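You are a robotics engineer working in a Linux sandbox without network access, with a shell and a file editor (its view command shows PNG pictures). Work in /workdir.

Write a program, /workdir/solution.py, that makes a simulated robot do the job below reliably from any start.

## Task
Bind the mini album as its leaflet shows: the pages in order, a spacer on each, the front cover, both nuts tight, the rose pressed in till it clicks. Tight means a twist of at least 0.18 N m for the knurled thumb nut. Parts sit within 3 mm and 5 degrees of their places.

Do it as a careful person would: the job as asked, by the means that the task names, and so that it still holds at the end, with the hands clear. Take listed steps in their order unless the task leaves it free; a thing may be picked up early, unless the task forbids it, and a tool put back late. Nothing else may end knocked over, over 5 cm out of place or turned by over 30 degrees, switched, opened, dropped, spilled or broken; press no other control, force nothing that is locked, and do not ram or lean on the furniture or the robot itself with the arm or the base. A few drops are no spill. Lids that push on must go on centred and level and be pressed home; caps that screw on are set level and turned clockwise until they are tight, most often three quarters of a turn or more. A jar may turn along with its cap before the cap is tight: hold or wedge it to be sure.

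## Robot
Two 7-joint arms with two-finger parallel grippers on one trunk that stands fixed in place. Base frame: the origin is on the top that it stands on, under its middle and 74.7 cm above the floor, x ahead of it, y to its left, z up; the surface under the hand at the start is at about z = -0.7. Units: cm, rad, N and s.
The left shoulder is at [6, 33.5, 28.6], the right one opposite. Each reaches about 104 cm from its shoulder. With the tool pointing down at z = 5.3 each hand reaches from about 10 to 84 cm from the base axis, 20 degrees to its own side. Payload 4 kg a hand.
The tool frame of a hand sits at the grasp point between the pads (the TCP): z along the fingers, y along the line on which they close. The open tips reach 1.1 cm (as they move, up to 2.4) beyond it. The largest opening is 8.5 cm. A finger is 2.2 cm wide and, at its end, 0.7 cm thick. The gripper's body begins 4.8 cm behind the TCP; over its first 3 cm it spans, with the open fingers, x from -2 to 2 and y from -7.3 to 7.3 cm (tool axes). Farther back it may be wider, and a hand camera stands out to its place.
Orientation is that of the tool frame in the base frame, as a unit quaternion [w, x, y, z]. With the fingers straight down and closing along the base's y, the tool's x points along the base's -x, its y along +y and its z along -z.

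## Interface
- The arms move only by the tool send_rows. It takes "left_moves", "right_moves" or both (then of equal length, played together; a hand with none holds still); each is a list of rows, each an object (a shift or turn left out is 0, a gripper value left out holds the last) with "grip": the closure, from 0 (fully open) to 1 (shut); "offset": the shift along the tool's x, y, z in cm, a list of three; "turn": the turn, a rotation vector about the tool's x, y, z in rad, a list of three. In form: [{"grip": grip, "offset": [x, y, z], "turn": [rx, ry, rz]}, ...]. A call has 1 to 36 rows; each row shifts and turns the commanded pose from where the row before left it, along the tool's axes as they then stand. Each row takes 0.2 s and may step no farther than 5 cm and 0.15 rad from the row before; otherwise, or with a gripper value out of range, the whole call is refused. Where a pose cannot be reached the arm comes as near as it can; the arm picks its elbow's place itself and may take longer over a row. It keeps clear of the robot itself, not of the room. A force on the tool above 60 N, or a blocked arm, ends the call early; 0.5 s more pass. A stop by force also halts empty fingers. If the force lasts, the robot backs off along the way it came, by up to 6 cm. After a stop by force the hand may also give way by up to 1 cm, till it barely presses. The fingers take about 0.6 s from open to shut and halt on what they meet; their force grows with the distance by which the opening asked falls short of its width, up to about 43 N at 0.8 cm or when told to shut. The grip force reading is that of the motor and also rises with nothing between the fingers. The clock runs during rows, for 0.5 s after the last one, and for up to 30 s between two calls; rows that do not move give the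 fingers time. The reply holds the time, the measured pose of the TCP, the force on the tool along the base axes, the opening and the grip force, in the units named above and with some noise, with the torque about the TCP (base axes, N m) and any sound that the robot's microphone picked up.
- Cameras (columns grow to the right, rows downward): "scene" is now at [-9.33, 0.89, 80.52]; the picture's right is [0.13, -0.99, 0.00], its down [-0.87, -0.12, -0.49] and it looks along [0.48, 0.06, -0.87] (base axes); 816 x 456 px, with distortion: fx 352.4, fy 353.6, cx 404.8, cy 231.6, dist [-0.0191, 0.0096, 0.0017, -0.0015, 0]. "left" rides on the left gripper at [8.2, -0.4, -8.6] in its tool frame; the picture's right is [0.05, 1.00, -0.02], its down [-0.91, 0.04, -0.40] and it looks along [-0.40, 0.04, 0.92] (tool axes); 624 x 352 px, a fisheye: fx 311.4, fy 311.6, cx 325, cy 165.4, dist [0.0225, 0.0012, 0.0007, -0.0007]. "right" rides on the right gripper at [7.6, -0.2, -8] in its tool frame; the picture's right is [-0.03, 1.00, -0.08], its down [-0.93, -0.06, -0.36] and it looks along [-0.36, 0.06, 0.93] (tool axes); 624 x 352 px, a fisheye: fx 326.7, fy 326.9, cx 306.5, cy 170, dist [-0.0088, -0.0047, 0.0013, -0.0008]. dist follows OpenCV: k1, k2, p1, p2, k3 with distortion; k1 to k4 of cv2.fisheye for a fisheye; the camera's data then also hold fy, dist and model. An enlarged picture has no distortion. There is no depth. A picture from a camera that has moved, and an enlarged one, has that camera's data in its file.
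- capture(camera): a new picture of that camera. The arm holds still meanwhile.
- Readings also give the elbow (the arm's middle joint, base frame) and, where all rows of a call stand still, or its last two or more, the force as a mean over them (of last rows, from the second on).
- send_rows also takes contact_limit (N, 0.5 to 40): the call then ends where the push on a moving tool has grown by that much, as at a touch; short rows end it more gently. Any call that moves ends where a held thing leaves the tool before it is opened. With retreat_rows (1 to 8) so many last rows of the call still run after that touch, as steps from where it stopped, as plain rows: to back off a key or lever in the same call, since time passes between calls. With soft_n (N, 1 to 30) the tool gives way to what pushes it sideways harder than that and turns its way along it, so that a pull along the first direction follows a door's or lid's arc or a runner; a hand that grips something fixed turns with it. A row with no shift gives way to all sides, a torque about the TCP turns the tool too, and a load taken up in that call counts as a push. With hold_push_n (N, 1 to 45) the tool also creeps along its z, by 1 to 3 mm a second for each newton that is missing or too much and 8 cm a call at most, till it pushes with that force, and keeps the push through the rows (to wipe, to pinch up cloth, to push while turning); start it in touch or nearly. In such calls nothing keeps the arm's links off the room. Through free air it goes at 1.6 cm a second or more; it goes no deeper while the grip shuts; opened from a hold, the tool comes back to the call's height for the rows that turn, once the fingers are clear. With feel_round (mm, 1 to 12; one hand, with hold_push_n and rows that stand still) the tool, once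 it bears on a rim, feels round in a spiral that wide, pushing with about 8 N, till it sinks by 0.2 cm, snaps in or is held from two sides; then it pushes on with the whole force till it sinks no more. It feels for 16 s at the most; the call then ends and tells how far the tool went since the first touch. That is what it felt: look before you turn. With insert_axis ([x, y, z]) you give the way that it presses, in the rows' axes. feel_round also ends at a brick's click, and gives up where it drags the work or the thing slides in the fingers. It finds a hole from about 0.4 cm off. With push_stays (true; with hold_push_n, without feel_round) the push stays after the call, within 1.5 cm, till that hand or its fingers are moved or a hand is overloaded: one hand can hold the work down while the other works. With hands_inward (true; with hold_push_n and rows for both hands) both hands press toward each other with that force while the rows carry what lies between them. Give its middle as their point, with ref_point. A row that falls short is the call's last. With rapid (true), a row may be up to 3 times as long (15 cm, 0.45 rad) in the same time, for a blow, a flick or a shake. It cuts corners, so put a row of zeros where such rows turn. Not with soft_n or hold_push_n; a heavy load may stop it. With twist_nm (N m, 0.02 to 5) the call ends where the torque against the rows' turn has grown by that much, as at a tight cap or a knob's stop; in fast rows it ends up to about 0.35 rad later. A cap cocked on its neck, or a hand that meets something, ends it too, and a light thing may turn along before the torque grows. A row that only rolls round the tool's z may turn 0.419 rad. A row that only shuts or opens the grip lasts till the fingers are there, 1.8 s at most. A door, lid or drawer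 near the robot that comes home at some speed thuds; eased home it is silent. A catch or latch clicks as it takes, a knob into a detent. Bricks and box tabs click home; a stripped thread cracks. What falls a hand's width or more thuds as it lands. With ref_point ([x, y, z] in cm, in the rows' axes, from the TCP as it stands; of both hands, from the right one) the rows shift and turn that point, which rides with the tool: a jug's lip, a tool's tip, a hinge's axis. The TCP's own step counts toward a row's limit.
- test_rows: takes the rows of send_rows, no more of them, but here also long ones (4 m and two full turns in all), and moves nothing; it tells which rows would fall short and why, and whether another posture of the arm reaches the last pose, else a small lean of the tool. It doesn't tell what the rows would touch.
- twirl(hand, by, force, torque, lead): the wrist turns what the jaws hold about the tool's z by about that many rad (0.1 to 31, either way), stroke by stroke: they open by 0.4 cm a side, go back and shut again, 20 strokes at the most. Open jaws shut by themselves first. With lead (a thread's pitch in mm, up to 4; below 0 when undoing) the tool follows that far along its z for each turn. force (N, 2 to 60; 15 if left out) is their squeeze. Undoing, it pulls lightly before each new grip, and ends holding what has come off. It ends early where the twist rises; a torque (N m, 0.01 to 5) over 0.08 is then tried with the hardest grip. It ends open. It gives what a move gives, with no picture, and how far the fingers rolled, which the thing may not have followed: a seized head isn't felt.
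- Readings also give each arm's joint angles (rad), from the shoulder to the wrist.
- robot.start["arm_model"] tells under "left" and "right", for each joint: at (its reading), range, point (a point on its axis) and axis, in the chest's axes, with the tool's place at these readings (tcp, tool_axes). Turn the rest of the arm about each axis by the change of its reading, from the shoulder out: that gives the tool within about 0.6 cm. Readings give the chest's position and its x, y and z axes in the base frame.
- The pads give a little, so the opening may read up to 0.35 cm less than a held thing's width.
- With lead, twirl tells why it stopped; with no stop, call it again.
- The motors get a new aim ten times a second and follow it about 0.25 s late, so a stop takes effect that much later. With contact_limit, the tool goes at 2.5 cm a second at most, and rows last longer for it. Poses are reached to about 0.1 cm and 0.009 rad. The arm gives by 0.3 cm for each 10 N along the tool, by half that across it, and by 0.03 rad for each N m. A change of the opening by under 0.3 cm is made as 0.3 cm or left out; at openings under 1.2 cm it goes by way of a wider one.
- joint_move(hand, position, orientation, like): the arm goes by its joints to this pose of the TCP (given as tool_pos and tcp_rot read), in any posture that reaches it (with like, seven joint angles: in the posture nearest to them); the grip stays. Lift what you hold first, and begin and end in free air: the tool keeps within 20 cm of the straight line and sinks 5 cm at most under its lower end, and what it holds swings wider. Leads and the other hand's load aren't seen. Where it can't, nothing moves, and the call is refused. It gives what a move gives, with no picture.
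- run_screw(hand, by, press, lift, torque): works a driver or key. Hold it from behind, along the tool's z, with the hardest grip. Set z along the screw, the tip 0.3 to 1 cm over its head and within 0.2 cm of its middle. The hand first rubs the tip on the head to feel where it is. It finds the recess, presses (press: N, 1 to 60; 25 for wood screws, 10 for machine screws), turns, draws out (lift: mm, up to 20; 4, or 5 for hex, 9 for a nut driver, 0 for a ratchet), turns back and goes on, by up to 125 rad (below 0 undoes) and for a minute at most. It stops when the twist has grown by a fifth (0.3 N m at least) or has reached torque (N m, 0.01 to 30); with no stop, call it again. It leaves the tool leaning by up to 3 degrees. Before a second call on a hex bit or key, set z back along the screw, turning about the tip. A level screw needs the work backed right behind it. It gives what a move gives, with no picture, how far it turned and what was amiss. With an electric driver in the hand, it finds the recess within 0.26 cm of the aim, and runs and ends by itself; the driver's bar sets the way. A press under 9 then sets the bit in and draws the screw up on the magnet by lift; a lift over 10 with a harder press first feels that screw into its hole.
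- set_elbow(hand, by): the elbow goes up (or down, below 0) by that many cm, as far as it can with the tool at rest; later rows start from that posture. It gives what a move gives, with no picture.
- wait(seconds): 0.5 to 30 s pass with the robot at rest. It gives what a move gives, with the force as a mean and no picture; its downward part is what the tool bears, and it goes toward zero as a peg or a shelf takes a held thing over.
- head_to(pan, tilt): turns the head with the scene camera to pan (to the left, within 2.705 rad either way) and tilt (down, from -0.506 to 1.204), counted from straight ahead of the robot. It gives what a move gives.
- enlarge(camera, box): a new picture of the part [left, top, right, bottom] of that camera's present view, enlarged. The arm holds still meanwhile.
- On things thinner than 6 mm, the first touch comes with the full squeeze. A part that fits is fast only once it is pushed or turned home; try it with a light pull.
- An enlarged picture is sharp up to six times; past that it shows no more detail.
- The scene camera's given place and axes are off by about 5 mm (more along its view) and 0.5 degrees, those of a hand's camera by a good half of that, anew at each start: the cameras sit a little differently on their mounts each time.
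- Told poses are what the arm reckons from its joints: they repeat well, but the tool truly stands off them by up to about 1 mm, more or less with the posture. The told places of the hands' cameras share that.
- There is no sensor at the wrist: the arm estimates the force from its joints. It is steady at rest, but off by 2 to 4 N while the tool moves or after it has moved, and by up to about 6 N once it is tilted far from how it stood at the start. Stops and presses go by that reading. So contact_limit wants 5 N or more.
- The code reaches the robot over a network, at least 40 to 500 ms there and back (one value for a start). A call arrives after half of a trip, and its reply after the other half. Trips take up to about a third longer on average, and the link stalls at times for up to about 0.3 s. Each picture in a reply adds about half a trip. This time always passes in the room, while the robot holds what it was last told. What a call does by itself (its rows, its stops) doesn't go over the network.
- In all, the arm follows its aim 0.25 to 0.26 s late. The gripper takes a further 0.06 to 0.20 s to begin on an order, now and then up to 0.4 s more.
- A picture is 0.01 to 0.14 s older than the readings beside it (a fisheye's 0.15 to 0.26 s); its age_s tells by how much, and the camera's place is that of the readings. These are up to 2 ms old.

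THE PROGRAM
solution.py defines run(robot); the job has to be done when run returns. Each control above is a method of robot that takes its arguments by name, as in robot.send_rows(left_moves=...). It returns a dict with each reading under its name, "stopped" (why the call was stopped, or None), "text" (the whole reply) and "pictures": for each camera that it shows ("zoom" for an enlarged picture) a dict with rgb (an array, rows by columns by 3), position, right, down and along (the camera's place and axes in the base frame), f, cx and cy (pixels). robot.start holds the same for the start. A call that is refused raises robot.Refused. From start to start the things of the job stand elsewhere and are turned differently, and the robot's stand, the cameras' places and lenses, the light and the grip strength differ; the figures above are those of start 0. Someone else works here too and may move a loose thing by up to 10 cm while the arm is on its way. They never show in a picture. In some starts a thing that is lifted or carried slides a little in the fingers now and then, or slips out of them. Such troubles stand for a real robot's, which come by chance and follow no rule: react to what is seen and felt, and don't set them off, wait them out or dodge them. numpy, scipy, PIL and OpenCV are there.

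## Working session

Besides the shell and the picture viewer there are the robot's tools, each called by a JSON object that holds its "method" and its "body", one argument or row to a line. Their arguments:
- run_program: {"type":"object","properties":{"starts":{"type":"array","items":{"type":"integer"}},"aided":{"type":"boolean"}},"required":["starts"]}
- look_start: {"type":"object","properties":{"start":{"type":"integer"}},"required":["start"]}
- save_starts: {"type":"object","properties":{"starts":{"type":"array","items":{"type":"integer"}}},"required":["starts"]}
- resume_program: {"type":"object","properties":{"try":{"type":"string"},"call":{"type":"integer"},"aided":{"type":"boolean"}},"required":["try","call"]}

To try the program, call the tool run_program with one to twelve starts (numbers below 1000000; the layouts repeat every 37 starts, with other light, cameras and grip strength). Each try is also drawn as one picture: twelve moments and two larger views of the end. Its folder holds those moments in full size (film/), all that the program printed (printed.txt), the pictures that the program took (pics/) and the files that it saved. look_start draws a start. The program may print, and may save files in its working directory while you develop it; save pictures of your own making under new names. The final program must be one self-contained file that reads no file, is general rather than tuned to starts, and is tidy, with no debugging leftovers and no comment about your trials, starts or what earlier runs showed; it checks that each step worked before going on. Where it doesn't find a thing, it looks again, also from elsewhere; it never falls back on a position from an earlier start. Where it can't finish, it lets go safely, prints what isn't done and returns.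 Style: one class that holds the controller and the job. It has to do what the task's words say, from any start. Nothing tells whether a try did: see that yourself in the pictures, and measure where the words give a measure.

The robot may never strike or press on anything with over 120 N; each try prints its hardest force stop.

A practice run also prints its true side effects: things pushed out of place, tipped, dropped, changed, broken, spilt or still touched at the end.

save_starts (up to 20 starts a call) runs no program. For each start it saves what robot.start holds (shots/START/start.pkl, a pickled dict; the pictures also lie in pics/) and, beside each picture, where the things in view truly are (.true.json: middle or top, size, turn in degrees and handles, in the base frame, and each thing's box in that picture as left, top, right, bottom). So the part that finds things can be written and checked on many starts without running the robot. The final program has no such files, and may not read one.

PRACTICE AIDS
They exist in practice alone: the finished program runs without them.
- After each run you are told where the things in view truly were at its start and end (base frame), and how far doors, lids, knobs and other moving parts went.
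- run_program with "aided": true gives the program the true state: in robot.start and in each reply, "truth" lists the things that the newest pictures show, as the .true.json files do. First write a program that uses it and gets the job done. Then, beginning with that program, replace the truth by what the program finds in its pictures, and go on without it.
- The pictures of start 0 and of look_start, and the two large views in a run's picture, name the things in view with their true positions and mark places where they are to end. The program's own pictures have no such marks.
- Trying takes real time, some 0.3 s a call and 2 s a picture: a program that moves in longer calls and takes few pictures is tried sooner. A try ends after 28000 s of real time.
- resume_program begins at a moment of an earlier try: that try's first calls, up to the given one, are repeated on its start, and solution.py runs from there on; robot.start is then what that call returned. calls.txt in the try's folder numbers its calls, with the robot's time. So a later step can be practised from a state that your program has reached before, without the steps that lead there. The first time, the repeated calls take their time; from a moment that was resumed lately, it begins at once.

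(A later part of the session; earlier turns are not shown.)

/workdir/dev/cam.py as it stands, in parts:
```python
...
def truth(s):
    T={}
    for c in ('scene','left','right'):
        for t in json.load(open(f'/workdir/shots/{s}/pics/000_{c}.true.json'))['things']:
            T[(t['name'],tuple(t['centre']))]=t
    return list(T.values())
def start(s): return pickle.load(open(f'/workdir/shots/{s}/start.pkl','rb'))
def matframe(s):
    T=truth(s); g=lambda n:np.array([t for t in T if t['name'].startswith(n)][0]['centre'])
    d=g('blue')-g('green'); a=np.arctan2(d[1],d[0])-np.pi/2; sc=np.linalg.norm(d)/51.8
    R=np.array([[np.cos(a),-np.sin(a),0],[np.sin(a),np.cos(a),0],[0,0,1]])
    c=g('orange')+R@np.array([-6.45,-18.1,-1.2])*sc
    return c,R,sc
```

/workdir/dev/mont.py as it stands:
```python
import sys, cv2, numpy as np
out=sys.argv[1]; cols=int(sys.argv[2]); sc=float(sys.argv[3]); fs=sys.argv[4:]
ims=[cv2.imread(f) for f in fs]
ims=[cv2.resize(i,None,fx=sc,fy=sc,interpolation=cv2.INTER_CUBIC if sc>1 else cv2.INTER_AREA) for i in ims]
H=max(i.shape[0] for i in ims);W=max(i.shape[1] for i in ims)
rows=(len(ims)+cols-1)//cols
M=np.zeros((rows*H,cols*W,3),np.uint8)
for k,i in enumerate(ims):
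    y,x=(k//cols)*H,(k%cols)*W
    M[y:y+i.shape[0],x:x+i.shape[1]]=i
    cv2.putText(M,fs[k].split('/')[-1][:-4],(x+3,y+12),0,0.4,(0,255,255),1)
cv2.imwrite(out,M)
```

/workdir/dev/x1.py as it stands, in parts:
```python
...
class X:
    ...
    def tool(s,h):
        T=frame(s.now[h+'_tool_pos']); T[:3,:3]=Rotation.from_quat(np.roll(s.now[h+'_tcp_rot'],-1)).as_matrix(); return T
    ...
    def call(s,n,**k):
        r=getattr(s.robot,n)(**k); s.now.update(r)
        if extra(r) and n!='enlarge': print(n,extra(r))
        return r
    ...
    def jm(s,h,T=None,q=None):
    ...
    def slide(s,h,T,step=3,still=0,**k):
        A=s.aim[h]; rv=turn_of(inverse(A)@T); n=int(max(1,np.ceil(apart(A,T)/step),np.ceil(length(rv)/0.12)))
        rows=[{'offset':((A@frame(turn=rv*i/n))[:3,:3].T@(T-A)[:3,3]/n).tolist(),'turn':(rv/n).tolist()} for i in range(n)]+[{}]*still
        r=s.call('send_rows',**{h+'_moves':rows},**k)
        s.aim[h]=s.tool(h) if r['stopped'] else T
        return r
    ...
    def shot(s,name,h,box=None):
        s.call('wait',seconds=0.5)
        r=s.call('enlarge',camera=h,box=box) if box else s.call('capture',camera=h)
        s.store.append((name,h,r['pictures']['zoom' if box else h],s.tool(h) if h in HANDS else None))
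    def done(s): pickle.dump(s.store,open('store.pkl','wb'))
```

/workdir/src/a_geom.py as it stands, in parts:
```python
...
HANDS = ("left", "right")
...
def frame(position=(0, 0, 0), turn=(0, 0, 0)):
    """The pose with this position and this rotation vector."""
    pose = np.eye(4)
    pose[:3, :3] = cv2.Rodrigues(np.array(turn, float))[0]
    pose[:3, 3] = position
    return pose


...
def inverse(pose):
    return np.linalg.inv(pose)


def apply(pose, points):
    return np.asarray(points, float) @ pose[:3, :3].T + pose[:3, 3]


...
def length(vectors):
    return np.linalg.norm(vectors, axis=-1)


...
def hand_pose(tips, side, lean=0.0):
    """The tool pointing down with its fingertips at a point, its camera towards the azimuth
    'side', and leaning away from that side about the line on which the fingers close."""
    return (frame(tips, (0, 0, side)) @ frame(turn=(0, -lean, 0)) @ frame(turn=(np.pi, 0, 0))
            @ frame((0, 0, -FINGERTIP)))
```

```bash
cd /workdir; R=$(ls -d runs/* | tail -1); echo $R; cut -c1-190 $R/printed.txt | head -70
```

```text
runs/006_start0
jm left dq 0.69 dt 2.6 qerr [-0.127  0.    -0.126  0.     0.002 -0.004  0.   ] (array([-0.013,  0.05 ,  0.038]), array([ 0.001, -0.003,  0.001]))
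jm right dq 1.08 dt 3.7 qerr [-0.118  0.005 -0.119 -0.007  0.     0.005 -0.005] (array([-0.039, -0.01 ,  0.025]), array([-0.001,  0.004, -0.006]))
capture ['taken']
capture ['taken']
jm left dq 0.98 dt 3.7 qerr [ 0.006 -0.002  0.006  0.002 -0.003 -0.003  0.004] (array([-0.015, -0.009, -0.012]), array([-0.   , -0.002, -0.003]))
jm left dq 0.87 dt 3.5 qerr [-0.005  0.007 -0.01  -0.002  0.005  0.007 -0.009] (array([-0.023, -0.016, -0.012]), array([0.001, 0.002, 0.005]))
jm left dq 4.77 dt 15.0 qerr [ 0.009 -0.003  0.014  0.004 -0.012 -0.003  0.016] (array([-0.013,  0.017,  0.028]), array([-0.003,  0.   , -0.002]))
jm left dq 0.75 dt 3.5 qerr [-0.03   0.004 -0.033 -0.003  0.017  0.002 -0.017] (array([-0.002,  0.024, -0.052]), array([0.001, 0.004, 0.003]))
jm left dq 0.83 dt 3.6 qerr [-0.015  0.    -0.019 -0.002  0.014  0.002 -0.013] (array([-0.017, -0.014, -0.012]), array([ 0.002, -0.   , -0.003]))
jm left dq 1.94 dt 6.9 qerr [ 0.015  0.001  0.027 -0.001 -0.019 -0.001  0.018] (array([-0.004,  0.019, -0.006]), array([-0.001,  0.003,  0.003]))
jm left dq 0.76 dt 3.6 qerr [ 0.019 -0.002  0.029  0.002 -0.025  0.002  0.027] (array([0.016, 0.018, 0.006]), array([-0.003,  0.   ,  0.001]))
jm left dq 0.43 dt 2.6 qerr [-0.005 -0.001 -0.004 -0.001  0.    -0.     0.004] (array([ 0.067, -0.033,  0.048]), array([-0.003,  0.   , -0.002]))
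jm left dq 0.06 dt 1.6 qerr [-0.004  0.002 -0.006  0.     0.001 -0.     0.001] (array([-0.042, -0.031, -0.072]), array([ 0.   ,  0.003, -0.002]))
(0, 0, -2) [-0.052  0.019 -0.052] [-0.001  0.002 -0.002] later [-0.032  0.049  0.018] [-0.003  0.    -0.002] [0.2, -1.0, 0.5]
(0, 0, -1) [-0.022 -0.021  0.008] [-0.003  0.    -0.002] later [-0.042 -0.001 -0.002] [-0.003  0.    -0.002] [-1.4, 1.9, 0.2]
(0, 0, -0.5) [-0.002 -0.021 -0.042] [-0.001  0.002 -0.002] later [ 0.018 -0.041 -0.012] [-0.003  0.    -0.002] [-0.6, 1.4, -0.8]
(0, 0, -0.2) [ 0.008 -0.011 -0.032] [-0.003  0.    -0.002] later [ 0.018 -0.011 -0.022] [-0.003  0.    -0.002] [-0.9, 1.4, -0.2]
(0.05, 0, 0) [-0.042 -0.011 -0.022] [-0.003  0.    -0.002] later [-0.032 -0.011 -0.022] [-0.003  0.    -0.002] [-0.9, 1.4, -0.2]
(0.05, 0, 0) [ 0.038  0.009 -0.002] [-0.003  0.    -0.002] later [ 0.028  0.009 -0.012] [-0.003  0.    -0.002] [-1.1, 1.4, -0.5]
(0.05, 0, 0) [-0.032  0.009 -0.012] [-0.003  0.    -0.002] later [-0.022  0.009 -0.012] [-0.003  0.    -0.002] [-1.0, 1.3, -0.5]
(-0.05, 0, 0) [ 0.018  0.009 -0.012] [-0.003  0.    -0.002] later [ 0.028  0.009 -0.012] [-0.003  0.    -0.002] [-1.1, 1.3, -0.5]
(-0.05, 0, 0) [ 0.068  0.009 -0.012] [-0.003  0.    -0.002] later [ 0.078  0.009 -0.012] [-0.003  0.    -0.002] [-1.1, 1.3, -0.6]
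(-0.05, 0, 0) [ 0.008 -0.011  0.008] [-0.003  0.    -0.002] later [ 0.018 -0.011  0.008] [-0.003  0.    -0.002] [-0.5, 0.9, -0.1]
(0, 0.05, 0) [-0.002  0.069 -0.032] [-0.003  0.    -0.002] later [-0.002  0.059 -0.022] [-0.003  0.    -0.002] [0.4, 0.5, -0.2]
(0, 0.05, 0) [-0.002  0.009 -0.022] [-0.003  0.    -0.002] later [-0.002  0.009 -0.022] [-0.003  0.    -0.002] [0.3, 0.5, -0.3]
(0, -0.05, 0) [-0.002  0.059 -0.022] [-0.003  0.    -0.002] later [-0.002  0.059 -0.022] [-0.003  0.    -0.002] [0.3, 0.5, -0.2]
(0, -0.05, 0) [ 0.018 -0.051 -0.022] [-0.003  0.    -0.002] later [ 0.018 -0.041 -0.032] [-0.003  0.    -0.002] [0.3, 0.0, -1.2]
(0, 0, -0.5) [ 0.018 -0.011  0.048] [-0.003  0.    -0.002] later [ 0.008 -0.001  0.018] [-0.003  0.    -0.002] [1.0, -0.9, -0.2]
(0, 0, -0.5) [ 0.018 -0.011 -0.002] [-0.001  0.002 -0.002] later [ 0.008 -0.001 -0.002] [-0.003  0.    -0.002] [0.1, -0.2, -1.9]
(0, 0, 0.5) [-0.002 -0.001  0.038] [-0.003  0.    -0.002] later [-0.022  0.009  0.018] [-0.003  0.    -0.002] [0.5, 0.4, -1.8]
(0, 0, 0.5) [-0.022  0.019  0.008] [-0.003  0.    -0.002] later [-0.002 -0.001  0.018] [-0.003  0.    -0.002] [0.8, -0.5, 0.2]
grip 0.25 6.44 0.1 117.9
grip 0.5 4.24 0.1 119.3
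grip 0.6 3.44 0.1 120.4
grip 0.75 2.12 0.2 121.5
grip 1 0.0 31.5 123.0
capture ['taken']
send_rows ["stopped in row 15 (left hand): the force on the tool changed by as much as was asked; the commanded pose now lies on the row's line, as far along as the tool got"]
[34.2, 6.63, 2.77] [1.6, 1.6, 1.1]
[34.2, 6.63, 2.77] [1.5, 1.5, 1.0]
send_rows ["stopped in row 8 (left hand): the force on the tool changed by as much as was asked; the commanded pose now lies on the row's line, as far along as the tool got"]
[34.2, 6.7, 2.75] [-0.2, 1.7, 0.3]
[34.2, 6.7, 2.76] [-0.2, 1.6, 0.1]
grip 0 8.48 0.0 140.1
jm left dq 1.1 dt 4.2 qerr [ 0.015 -0.002  0.02  -0.    -0.009  0.002  0.009] (array([-0.02,  0.03,  0.06]), array([0.   , 0.   , 0.003]))
jm left dq 1.62 dt 6.1 qerr [ 0.029  0.001  0.038  0.001 -0.019  0.     0.026] (array([ 0.005,  0.017, -0.018]), array([-0.002,  0.   , -0.001]))
jm left dq 1.4 dt 5.4 qerr [ 0.021  0.     0.03   0.    -0.019 -0.     0.018] (array([ 0.05, -0.04, -0.02]), array([0., 0., 0.]))
jm left dq 1.44 dt 5.4 qerr [ 0.037  0.005  0.053  0.003 -0.028  0.003  0.032] (array([ 0.005, -0.033, -0.028]), array([ 0.004, -0.002, -0.006]))
jm left dq 0.96 dt 4.2 qerr [-0.023  0.001 -0.03  -0.003  0.015  0.004 -0.017] (array([-0.03, -0.07,  0.  ]), array([ 0.002,  0.001, -0.002]))
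jm left dq 1.09 dt 4.2 qerr [ 0.003 -0.004  0.002  0.003  0.004 -0.004  0.001] (array([-0.035,  0.007,  0.032]), array([-0.   , -0.004, -0.005]))
jm left dq 1.12 dt 4.6 qerr [ 0.022  0.002  0.03  -0.002 -0.013  0.005  0.017] (array([ 0.06,  0.05, -0.01]), array([ 0.004,  0.001, -0.002]))
jm left dq 1.13 dt 4.6 qerr [-0.004 -0.    -0.004 -0.    -0.    -0.     0.001] (array([ 0.025, -0.013, -0.018]), array([-0.002,  0.   , -0.001]))
jm left dq 0.42 dt 2.3 qerr [-0.007 -0.01  -0.017 -0.004  0.016 -0.009 -0.016] (array([-0.02, -0.04,  0.02]), array([0.004, 0.002, 0.001]))
jm left dq 0.95 dt 3.3 qerr [ 0.009  0.002  0.017 -0.001 -0.015  0.005  0.014] (array([-0.03,  0.  ,  0.  ]), array([-0.001,  0.003,  0.001]))
jm left dq 4.85 dt 14.9 qerr [ 0.009  0.002  0.012 -0.004 -0.003  0.003  0.   ] (array([ 0.037, -0.   ,  0.008]), array([-0.002,  0.002,  0.002]))
jm right dq 1.89 dt 6.4 qerr [-0.039  0.001 -0.044 -0.     0.017 -0.    -0.013] (array([-0.01, -0.02,  0.01]), array([0.002, 0.001, 0.003]))
jm right dq 1.74 dt 6.3 qerr [-0.008  0.003 -0.013 -0.005  0.009  0.003 -0.015] (array([0.035, 0.017, 0.032]), array([-0.004,  0.001, -0.005]))
jm right dq 1.35 dt 5.4 qerr [-0.008  0.002 -0.006 -0.004  0.001  0.005  0.004] (array([0.  , 0.01, 0.02]), array([0.   , 0.003, 0.003]))
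jm right dq 1.57 dt 6.0 qerr [-0.007 -0.001 -0.009  0.     0.002 -0.003 -0.006] (array([0.025, 0.047, 0.012]), array([ 0.004, -0.002, -0.004]))
jm right dq 0.27 dt 2.0 qerr [-0.02   0.001 -0.024 -0.     0.014 -0.001 -0.014] (array([-0.02, -0.02, -0.05]), array([-0.   ,  0.   , -0.001]))
jm right dq 0.93 dt 3.7 qerr [ 0.033 -0.001  0.04  -0.    -0.021  0.003  0.022] (array([-0.04,  0.  ,  0.02]), array([-0.001,  0.003, -0.001]))
jm right dq 1.0 dt 3.8 qerr [-0.027  0.007 -0.036 -0.     0.016 -0.005 -0.022] (array([ 0.007,  0.012, -0.083]), array([ 0.002, -0.001, -0.004]))
jm right dq 0.22 dt 1.6 qerr [-0.021  0.005 -0.024 -0.     0.009 -0.001 -0.014] (array([0.027, 0.002, 0.037]), array([ 0.002, -0.001, -0.006]))
jm right dq 0.32 dt 1.9 qerr [-0.014  0.003 -0.012 -0.001  0.001 -0.001  0.001] (array([ 0.03,  0.01, -0.02]), array([ 0.006, -0.   ,  0.001]))
jm right dq 0.78 dt 3.3 qerr [-0.048  0.004 -0.062 -0.004  0.037  0.002 -0.039] (array([ 0.01, -0.03,  0.01]), array([-0.002,  0.001,  0.003]))
jm right dq 4.5 dt 13.8 qerr [ 0.008  0.007  0.014  0.001 -0.008  0.004  0.013] (array([ 0.027,  0.032, -0.063]), array([ 0.001, -0.001,  0.001]))
jm right dq 0.35 dt 2.0 qerr [ 0.021  0.009  0.028  0.001 -0.015  0.008  0.019] (array([-0.03,  0.  ,  0.05]), array([-0.   ,  0.   , -0.001]))
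jm right dq 4.7 dt 14.5 qerr [-0.056  0.001 -0.064 -0.001  0.025 -0.004 -0.03 ] (array([ 0.01, -0.02, -0.03]), array([ 0.003, -0.002, -0.001]))
jm right dq 4.69 dt 14.4 qerr [ 0.011  0.004  0.011 -0.    -0.002  0.001  0.004] (array([-0.033, -0.048, -0.003]), array([-0.003, -0.001, -0.001]))
```

```bash
cd /workdir; P=runs/006_start0/pics; python3 dev/mont.py dev/a.png 2 1 $(ls $P/*_scene.png | tail -2); python3 dev/mont.py dev/b.png 8 0.38 $P/*_zoom.png
```

```text
(no output)
```

View /workdir/dev/a.png

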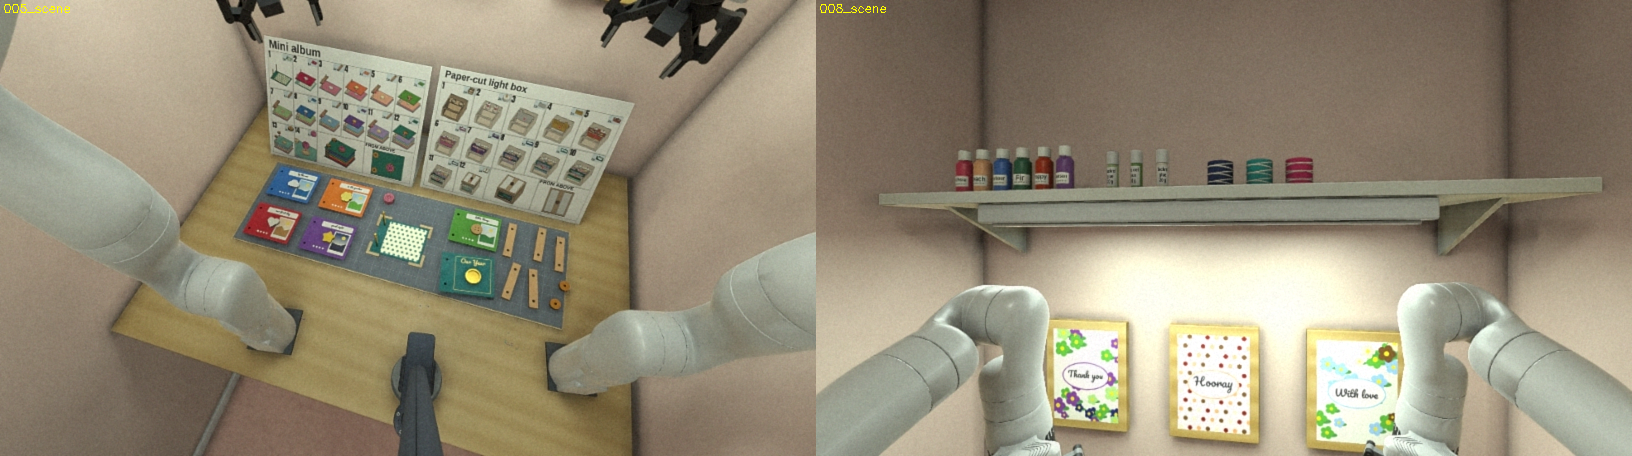

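View /workdir/dev/b.png

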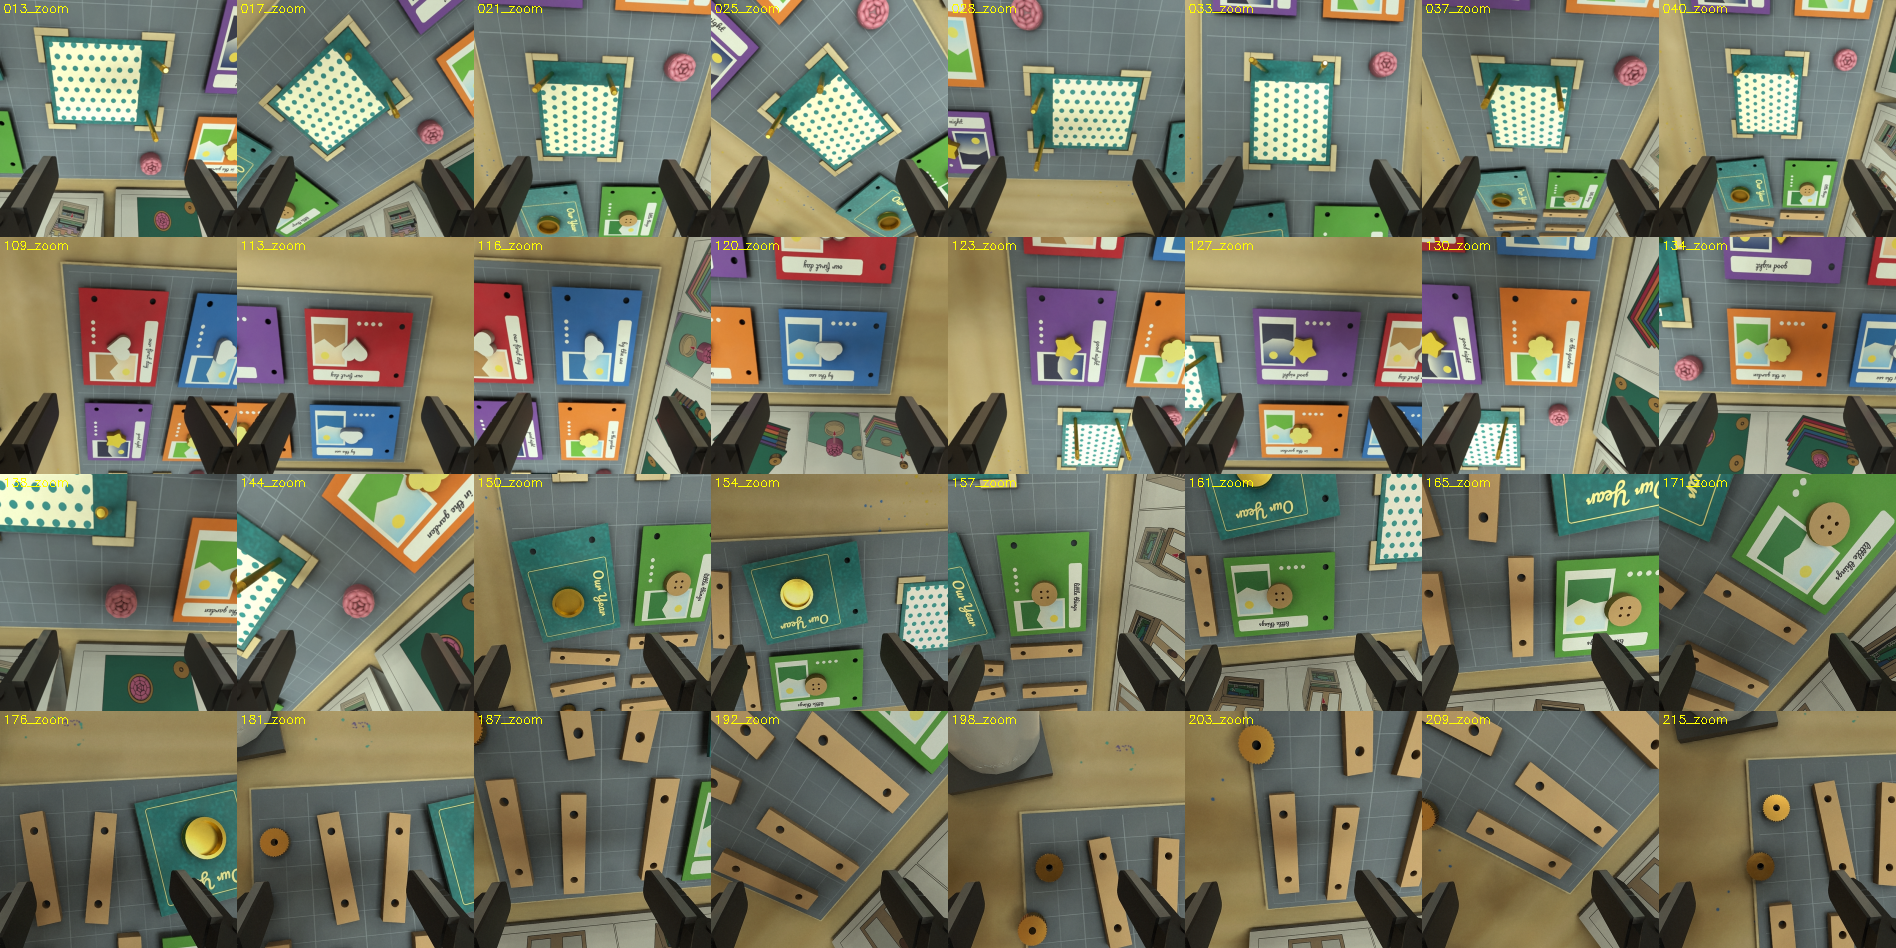

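```bash
cd /workdir; cat > dev/c1.py <<'E'
import sys,time; sys.path.insert(0,'dev')
from cam import *
exec(open('src/a_geom.py').read()+open('src/b_arm.py').read())
np.set_printoptions(precision=3,suppress=True,linewidth=150)
S=pickle.load(open('runs/006_start0/store.pkl','rb'))
c,R,sc=matframe(0); M=frame(c); M[:3,:3]=R
def campose(p):
    T=frame(p['position']); T[:3,:3]=np.array([p['right'],p['down'],p['along']]).T; return T
def proj(p,T,P):
    q=apply(inverse(T),P); return q[...,:2]/q[...,2:]*p['f']+[p['cx'],p['cy']]
def plane(p,T,uv,z):
    d=np.c_[(uv-[p['cx'],p['cy']])/p['f'],np.ones(len(uv))]@T[:3,:3].T
    return T[:3,3]+d*((z-T[2,3])/d[:,2:])
cal=[s[2] for s in S if s[0]=='cal']
obs=[];pts=[]
for i,p in enumerate(cal):
    g=p['rgb'][...,0]
    n,lab,st,cen=cv2.connectedComponentsWithStats((g<150).astype(np.uint8))
    P=plane(p,campose(p),cen,0.4); m=apply(inverse(M),P)
    ray=P-p['position']; dep=ray@p['along']
    area=st[:,4]*dep**3/p['f']**2/np.abs(ray[:,2])
    ok=(abs(m[:,0])<4.5)&(m[:,1]>-6)&(m[:,1]<3.8)&(area>0.1)&(area<0.6)
    med=np.median(area[ok]); ok&=abs(area/med-1)<0.12
    for P_,uv in zip(P[ok],cen[ok]):
        d=[np.linalg.norm(P_-q) for q in pts]
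        if d and min(d)<0.6: k=int(np.argmin(d))
        else: pts.append(P_); k=len(pts)-1
        obs.append((i,k,*uv))
    print(i,ok.sum(),med)
obs=np.array(obs); pts=np.array(pts); print(len(pts))
def res(x,per=False):
    C=frame(x[:3],x[3:6]); P=np.c_[x[7:].reshape(-1,2),np.full(len(pts),x[6])]; out=[]
    for i,p in enumerate(cal):
        o=obs[obs[:,0]==i]; out.append(proj(p,campose(p)@C,P[o[:,1].astype(int)])-o[:,2:])
    return out if per else np.concatenate(out).ravel()
r=least_squares(res,np.r_[np.zeros(6),0.4,pts[:,:2].ravel()],loss='soft_l1')
x=r.x; print(x[:7],np.std(r.fun)); 
C=frame(x[:3],x[3:6]); P=np.c_[x[7:].reshape(-1,2),np.full(len(pts),x[6])]
for i,p in enumerate(cal):
    o=obs[obs[:,0]==i]
    rr=least_squares(lambda y:(proj(p,campose(p)@C,apply(M@frame(y[:3],y[3:])@inverse(M),P[o[:,1].astype(int)]))-o[:,2:]).ravel(),np.zeros(6))
    print(i,rr.x,np.std(rr.fun))
m=apply(inverse(M),P); print(m[np.lexsort((m[:,1],m[:,0].round(0)))][:,:2].T)
pickle.dump(C,open('dev/C0.pkl','wb'))
E
python3 dev/c1.py
```

```text
0 37 0.2908885675054893
1 37 0.2968650149087323
2 37 0.290242015665632
3 37 0.2832446208805778
4 37 0.30483919694970435
5 37 0.29061625914674033
6 36 0.29275610547580583
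7 37 0.2781254233792129
37
[-0.101 -0.219  0.838 -0.002 -0.001  0.01   0.387] 0.17139298831886285
0 [ 0.004  0.003 -0.027  0.001  0.002  0.   ] 0.06610509641340387
1 [ 0.003  0.003 -0.003  0.002  0.003 -0.   ] 0.060582451630598055
2 [-0.005  0.003  0.013  0.     0.    -0.   ] 0.05409283020535446
3 [-0.018  0.007 -0.011 -0.001 -0.001 -0.   ] 0.06788571365975055
4 [ 0.03  -0.001  0.038 -0.001 -0.003 -0.   ] 0.0633336347070464
5 [ 0.001 -0.006 -0.008  0.     0.003 -0.   ] 0.05737328557672456
6 [ 0.005 -0.005  0.014  0.001 -0.002  0.001] 0.06481642937810371
7 [ 0.002  0.028  0.063  0.003 -0.002  0.001] 0.060532319031457955
[[-3.814 -3.81  -3.8   -3.795 -3.787 -3.782 -3.775 -2.569 -2.557 -2.554 -2.545 -2.54  -2.532 -2.524 -2.517 -1.322 -1.316 -1.307 -1.302 -1.295 -1.287
  -1.281 -0.088 -0.079 -0.068 -0.065 -0.058 -0.05  -0.041 -0.034  1.161  1.168  1.172  1.181  1.188  1.194  1.202]
 [-4.544 -3.306 -2.063 -0.823  0.419  1.659  2.9   -5.174 -3.934 -2.691 -1.452 -0.209  1.032  2.272  3.514 -4.56  -3.319 -2.081 -0.839  0.403  1.643
   2.886 -5.186 -3.947 -2.707 -1.469 -0.226  1.017  2.256  3.498 -4.578 -3.335 -2.094 -0.854  0.385  1.629  2.873]]
```

```bash
cd /workdir; cat src/a_geom.py src/b_arm.py dev/x1.py > solution.py; cat >> solution.py <<'E'
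def run(robot):
    x=X(robot)
    park={}
    for h in HANDS:
        park[h]=np.array([-0.3 if h=='left' else 0.,0,0,1.25,0,1.7,0]); x.jm(h,q=park[h])
    M=x.mat; box=[150,5,490,345]
    def zoom(name,h,c,r):
        x.call('wait',seconds=0.5)
        p=robot.start['pictures'][h]
        T0=frame(robot.start[h+'_tool_pos']); T0[:3,:3]=Rotation.from_quat(np.roll(robot.start[h+'_tcp_rot'],-1)).as_matrix()
        C=frame(p['position']); C[:3,:3]=np.array([p['right'],p['down'],p['along']]).T
        q=apply(inverse(x.tool(h)@inverse(T0)@C),c); rr=np.hypot(*q[:2]); uv=q[:2]/rr*np.arctan2(rr,q[2])*p['f']+[p['cx'],p['cy']]; w=r/length(q)*p['f']
        x.shot(name,h,[int(max(0,uv[0]-w)),int(max(0,uv[1]-w)),int(min(624,uv[0]+w)),int(min(352,uv[1]+w))])
    h='left'
    for side,lean,c,z in [(1.57,0,(-1.85,2),9),(1.57,-0.3,(-1.85,8),9),(2.6,0,(-1.85,4),9),(0.5,0,(-1.85,4),9)]:
        x.jm(h,M@hand_pose([*c,z],side,lean)); zoom('posts',h,apply(M,[-1.85,5.2,6]),5)
    for n,c,r,z in [('red album page',[33.1,42.1,1],8,5),('purple album page',[30.7,26.5,1],8,7),('orange album page',[43.5,24.5,1],8,5),('blue album page',[45.9,40,1],8,5),('resin rose',[44.5,12.7,1],2.6,8)]:
        x.jm(h,hand_pose(np.add(c,[0,0,z+5]),1.41,0)); x.slide(h,hand_pose(np.add(c,[0,-2,z]),1.41,0.)); zoom(n,h,c,r)
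    x.jm(h,hand_pose(np.add(c,[0,7,z]),1.41,-0.4)); zoom(n,h,c,r)
    x.jm(h,q=park[h]); h='right'
    for side,lean,z in [(2.8,0,10),(1.57,0,10),(0.3,0,10),(1.57,0.35,10),(1.57,-0.2,10)]:
        P=M@hand_pose([-1.85,0,z],side,lean)
        P=frame((M@frame((0,2,z),(0,0,side)))[:3,0]*(-z*np.tan(lean)))@P
        x.jm(h,P); x.shot('cal',h,box)
    for n,c,r,z in [('album front cover',[25.1,-9.6,1],8,6),('green album page',[37.9,-11.1,1],8,5),('spine spacer',[36.1,-20.2,0.9],6,4),('spine spacer',[35.8,-27.9,0.9],6,4)]:
        x.jm(h,hand_pose(np.add(c,[0,0,z+4]),1.41,0)); x.slide(h,hand_pose(np.add(c,[0,-1,z]),1.41,0.)); zoom(n,h,c,r)
        if 'cover' in n: zoom('bezel',h,np.add(c,[0,0,.5]),3.3)
        x.slide(h,hand_pose(np.add(c,[0,4,z]),1.8,-0.3)); zoom(n,h,c,r)
        if 'cover' in n: zoom('bezel',h,np.add(c,[0,0,.5]),3.3)
    c=[25.1,-33.1,0.8]
    x.jm(h,hand_pose([33,-30,10],0.6,0)); x.slide(h,hand_pose([29,-31,4],0.5,-0.3)); zoom('nut',h,c,2.2); zoom('nut2',h,[20.2,-30.5,0.8],2.2)
    x.slide(h,hand_pose([25,-33,3],0.0,-0.35)); zoom('nut',h,c,2.2); zoom('nut2',h,[20.2,-30.5,0.8],2.2)
    x.done()
E
```

```text
(no output)
```

{"method": "run_program", "body": {
  "starts": [0],
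  "aided": true
}}

```text
start 0: the program ran to its end; ended at 193 s after 120 calls; force stops 0; side effects: none; picture: runs/007_start0/film.png
truly, at the start (base frame, cm): red album page middle [33.1, 42.1, 1.3], turned -99.0 degrees; spine spacer middle [36.1, -20.2, 0.5], turned 79.0 degrees; orange album page middle [43.5, 24.5, 1.3], turned -99.0 degrees; spine spacer middle [35.8, -27.9, 0.5], turned 79.0 degrees; green album page middle [37.9, -11.1, 1.3], turned -99.0 degrees; spine spacer middle [33.7, -32.8, 0.5], turned 82.0 degrees; blue album page middle [45.9, 40.0, 1.3], turned -99.0 degrees; spine spacer middle [24.8, -20.4, 0.5], turned -108.0 degrees; purple album page middle [30.7, 26.5, 1.3], turned -99.0 degrees; spine spacer middle [23.6, -25.6, 0.5], turned 88.0 degrees; album front cover middle [25.1, -9.6, 1.4], turned -90.0 degrees; knurled thumb nut middle [25.1, -33.1, 0.6], turned -128.0 degrees; knurled thumb nut middle [20.2, -30.5, 0.6], turned 24.0 degrees; resin rose middle [44.5, 12.7, 1.0], turned -99.0 degrees; light box leaflet middle [57.1, -18.6, 13.3], turned -99.0 degrees; album leaflet middle [63.4, 27.2, 13.3], turned -99.0 degrees
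truly, at the end (base frame, cm): red album page middle [33.1, 42.1, 1.3], turned -99.0 degrees; spine spacer middle [36.1, -20.2, 0.5], turned 79.0 degrees; orange album page middle [43.5, 24.5, 1.3], turned -99.0 degrees; spine spacer middle [35.8, -27.9, 0.5], turned 79.0 degrees; green album page middle [37.9, -11.1, 1.3], turned -99.0 degrees; spine spacer middle [33.7, -32.8, 0.5], turned 82.0 degrees; blue album page middle [45.9, 40.0, 1.3], turned -99.0 degrees; spine spacer middle [24.8, -20.4, 0.5], turned -108.0 degrees; purple album page middle [30.7, 26.5, 1.3], turned -99.0 degrees; spine spacer middle [23.6, -25.6, 0.5], turned 88.0 degrees; album front cover middle [25.1, -9.6, 1.4], turned -90.0 degrees; knurled thumb nut middle [25.1, -33.1, 0.6], turned -128.0 degrees; knurled thumb nut middle [20.2, -30.5, 0.6], turned 24.0 degrees; resin rose middle [44.5, 12.7, 1.0], turned -99.0 degrees; light box leaflet middle [57.1, -18.6, 13.3], turned -99.0 degrees; album back cover middle [32.5, 8.0, 3.4], turned -99.0 degrees
-0.013, -0.019, -0.042]), array([0.002, 0.002, 0.003]))
jm left dq 0.99 dt 3.8 qerr [ 0.035 -0.004  0.045  0.006 -0.02  -0.007  0.022] (array([-0.07,  0.03, -0.04]), array([-0.   , -0.003,  0.005]))
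jm left dq 0.55 dt 2.9 qerr [-0.016 -0.003 -0.018  0.003  0.008 -0.004 -0.012] (array([-0.04,  0.01,  0.01]), array([ 0.001, -0.004,  0.002]))
jm left dq 0.41 dt 2.4 qerr [ 0.003  0.     0.007 -0.002 -0.003 -0.001  0.003] (array([ 0.04,  0.04, -0.04]), array([0.   , 0.   , 0.002]))
jm left dq 0.45 dt 2.6 qerr [ 0.019 -0.001  0.03  -0.    -0.019 -0.001  0.018] (array([0.04, 0.05, 0.02]), array([-0.   , -0.003,  0.002]))
jm left dq 0.63 dt 3.1 qerr [ 0.03  -0.001  0.04   0.002 -0.02  -0.     0.016] (array([-0.01, -0.04, -0.01]), array([ 0.001, -0.002,  0.002]))
jm left dq 0.74 dt 3.7 qerr [ 0.006 -0.003  0.01   0.001 -0.008  0.003  0.009] (array([-0.028, -0.015,  0.068]), array([-0.001,  0.   , -0.002]))
jm left dq 1.15 dt 4.6 qerr [-0.082  0.002 -0.082 -0.002  0.    -0.002  0.002] (array([-0.013,  0.016,  0.007]), array([-0.   , -0.003,  0.   ]))
jm right dq 1.65 dt 5.8 qerr [ 0.    -0.001 -0.005  0.002  0.005 -0.001 -0.007] (array([-0.044,  0.013, -0.012]), array([-0.   , -0.002, -0.   ]))
jm right dq 1.22 dt 5.0 qerr [ 0.004  0.002  0.005 -0.003 -0.007  0.004  0.01 ] (array([-0.034, -0.007, -0.032]), array([-0.001,  0.002,  0.005]))
jm right dq 1.28 dt 5.0 qerr [ 0.007 -0.     0.014  0.002 -0.016 -0.002  0.018] (array([ 0.006, -0.007,  0.018]), array([0.004, 0.002, 0.001]))
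jm right dq 1.44 dt 5.5 qerr [-0.012  0.005 -0.023 -0.003  0.055  0.002 -0.06 ] (array([ 0.06 , -0.005, -0.008]), array([-0.005,  0.   , -0.005]))
jm right dq 0.91 dt 4.0 qerr [-0.02   0.003 -0.034 -0.003  0.019  0.003 -0.014] (array([-0.013, -0.036, -0.054]), array([-0.   ,  0.003,  0.001]))
jm right dq 0.91 dt 3.6 qerr [-0.037  0.002 -0.046 -0.002  0.024  0.002 -0.027] (array([0.01, 0.  , 0.02]), array([-0.002, -0.001, -0.001]))
jm right dq 0.52 dt 2.7 qerr [-0.004  0.002 -0.004 -0.003  0.003  0.003 -0.005] (array([ 0.05, -0.06,  0.  ]), array([-0.003,  0.   , -0.003]))
jm right dq 0.51 dt 2.6 qerr [-0.006  0.002 -0.004 -0.005 -0.003  0.007  0.006] (array([0.02, 0.02, 0.07]), array([0.003, 0.005, 0.002]))
jm right dq 0.69 dt 3.0 qerr [ 0.031 -0.001  0.034  0.    -0.016  0.002  0.016] (array([-0.02, -0.02,  0.03]), array([-0.001,  0.002, -0.001]))
jm right dq 0.56 dt 2.7 qerr [ 0.029 -0.001  0.037  0.004 -0.016 -0.004  0.018] (array([ 0.03, -0.04, -0.03]), array([ 0.001, -0.004, -0.003]))
```

```bash
cd /workdir; R=$(ls -d runs/* | tail -1); echo $R; cat > dev/c2.py <<'E'
import sys,time; sys.path.insert(0,'dev')
src=open('dev/c1.py').read().replace('006_start0','007_start0').replace('C0.pkl','C0r.pkl').replace("m=apply(inverse(M),P); print","#").replace('print(i,ok.sum(),med)','pass')
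exec(src)
CC={'left':pickle.load(open('dev/C0.pkl','rb')),'right':C}
def ortho(p,T,F,hx,hy,res):
    X,Y=np.meshgrid(np.arange(hx,-hx,-res),np.arange(hy,-hy,-res),indexing='ij')
    uv=proj(p,T,apply(F,np.stack([X,Y,0*X],-1))).astype(np.float32)
    im=cv2.remap(p['rgb'],uv[...,0],uv[...,1],cv2.INTER_CUBIC)
    for x in range(-int(hx),int(hx)+1):
        for y in range(-int(hy),int(hy)+1):
            cv2.drawMarker(im,(int(round((hy-y)/res)),int(round((hx-x)/res))),(0,255,255) if x*y else (0,0,0),0,5)
    return im
TT={t['name']:t for t in truth(0)[::-1]}
ims=[];seen=set()
for n,h,p,tool in S:
    if 'album' in n and n not in seen:
        seen.add(n); t=TT[n]
        ims.append(ortho(p,campose(p)@CC[h],frame([*t['centre'][:2],1.0 if 'page' in n else 1.1],(0,0,np.radians(t['yaw']+90))),5.5,7,0.025))
cv2.imwrite('dev/a.png',np.vstack([np.hstack(ims[:3]),np.hstack(ims[3:6])])[:,:,::-1])
ims=[cv2.resize(p['rgb'],(390,390),interpolation=cv2.INTER_AREA) for n,h,p,t in S if n in('posts','resin rose','bezel','nut')]
cv2.imwrite('dev/b.png',np.vstack([np.hstack(ims[:5]),np.hstack(ims[5:10])])[:,:,::-1])
E
python3 dev/c2.py
```

```text
runs/007_start0
37
[ 0.005 -0.106  1.01   0.002  0.001  0.002  0.362] 0.08725656707228865
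0 [-0.005  0.001 -0.    -0.     0.001  0.   ] 0.04832382951020677
1 [ 0.005  0.002  0.018  0.001 -0.001  0.   ] 0.05720361185729852
2 [-0.003  0.002 -0.007 -0.    -0.001  0.   ] 0.051832994014092734
3 [ 0.001 -0.     0.001  0.001 -0.    -0.   ] 0.05219309599416166
4 [-0.003  0.001 -0.001 -0.     0.001 -0.   ] 0.0550145300963061
```

View /workdir/dev/a.png

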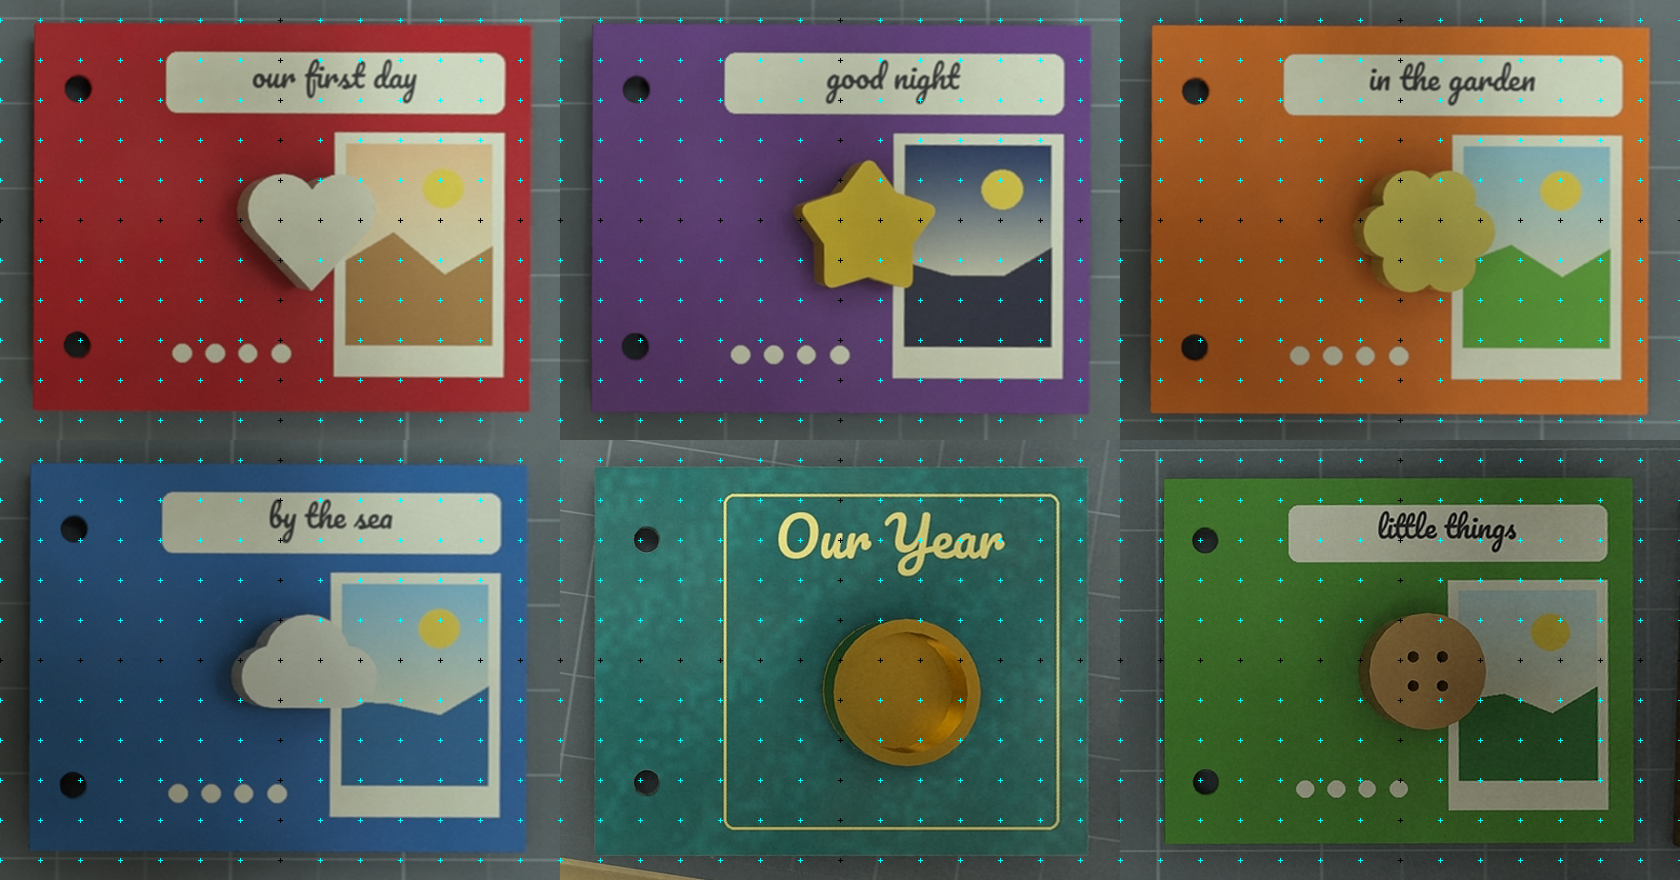

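View /workdir/dev/b.png

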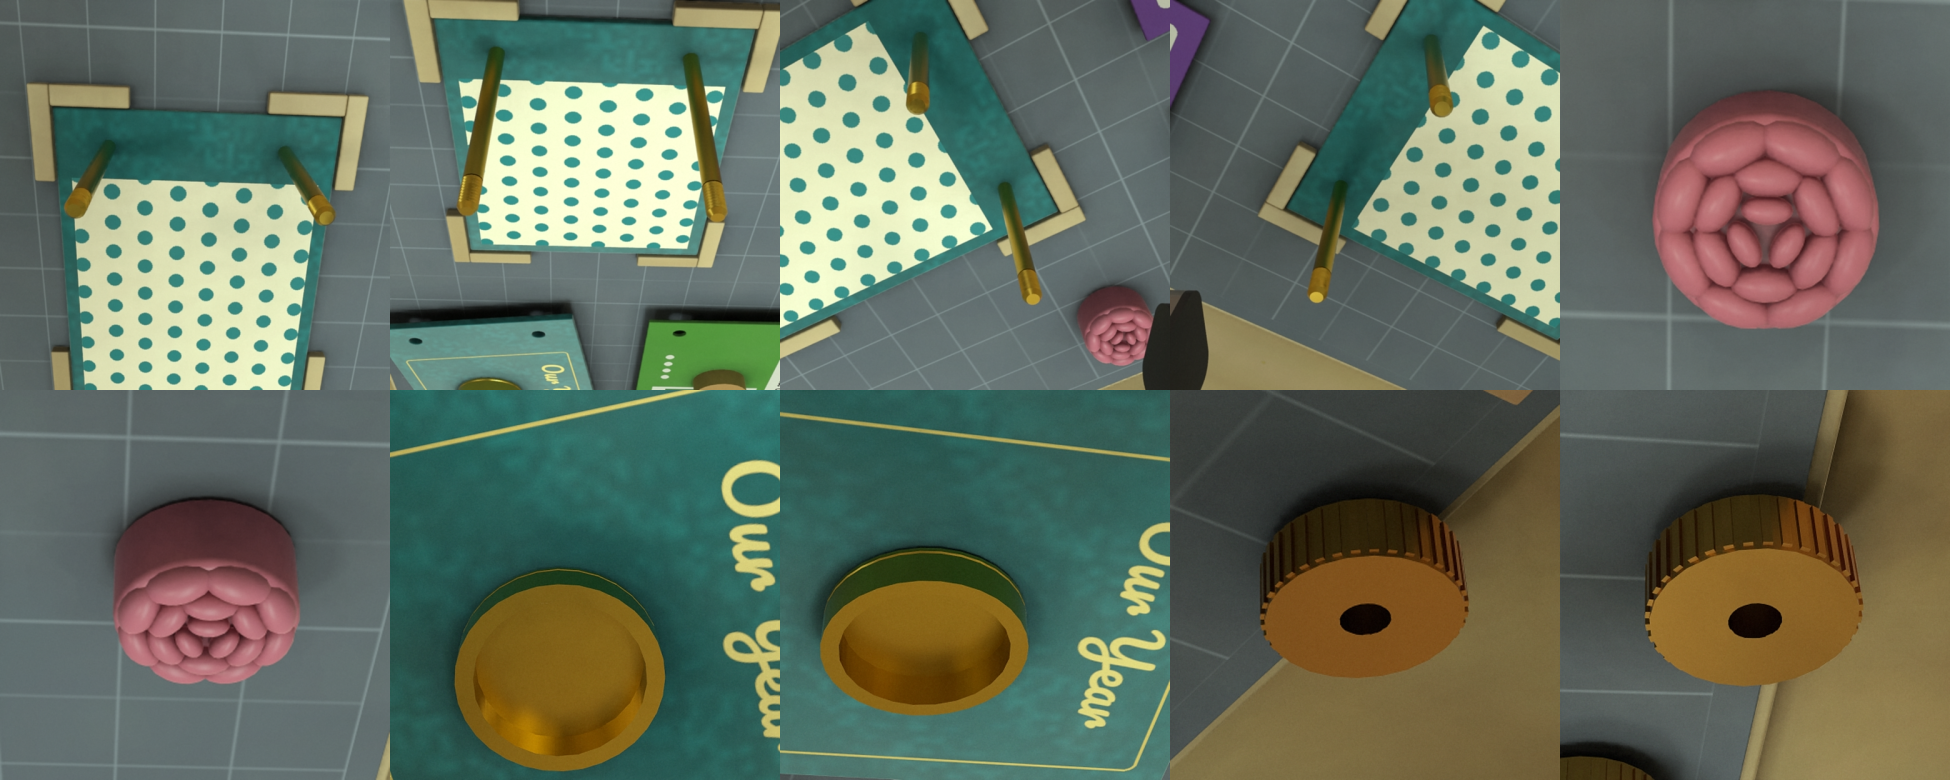

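```bash
cd /workdir; cat > dev/c3.py <<'E'
import sys,time; sys.path.insert(0,'dev')
src=open('dev/c1.py').read().replace("m=apply(inverse(M),P); print","#").replace('print(i,ok.sum(),med)','print(ok.sum(),end=" ")')
src=src.replace("(abs(m[:,0])<4.5)","(abs(m[:,0]+1.85)<3.7)")
src=src.replace("obs=[];pts=[]","""S7=pickle.load(open('runs/007_start0/store.pkl','rb'))
cal+=[s[2] for s in S7 if s[0]=='posts']+[[s[2] for s in S if s[0].startswith('purple')][0]]
obs=[];pts=[]""").replace("g<150","g<130")
exec(src)
m=apply(inverse(M),P); print(np.ptp(m,axis=0))
E
python3 dev/c3.py
```

```text
45 45 45 45 45 45 44 45 45 44 31 29 33 74
[-0.083 -0.333  0.772 -0.006 -0.002  0.009  0.39 ] 0.871863312114731
0 [ 0.003 -0.003 -0.07   0.001 -0.003  0.   ] 0.06732182536412379
1 [ 0.     0.003 -0.022 -0.    -0.003  0.001] 0.07938876125731435
2 [-0.004  0.01   0.004 -0.    -0.     0.   ] 0.0691707337817106
3 [-0.012  0.005 -0.036 -0.001  0.004 -0.001] 0.10524655340499098
4 [ 0.028 -0.008 -0.019  0.001  0.005 -0.   ] 0.06813572956703286
5 [ 0.003  0.004 -0.021  0.001  0.003 -0.   ] 0.056321824832958785
6 [ 0.006 -0.01  -0.008 -0.002 -0.002  0.   ] 0.07144396204515133
7 [-0.001 -0.002  0.    -0.002  0.     0.001] 0.07565589439620088
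8 [-0.006 -0.017  0.001 -0.002 -0.     0.   ] 0.07254195398514957
9 [-0.002  0.015  0.009 -0.003 -0.001  0.001] 0.08066107967821967
10 [ 0.021 -0.007 -0.014  0.001 -0.003  0.   ] 0.08327112222602462
11 [-0.016 -0.014 -0.036 -0.001  0.003 -0.   ] 0.04950352360419549
12 [ 0.014  0.051 -0.066 -0.038 -0.011 -0.009] 3.008979400394066
[6.343 8.757 0.   ]
```

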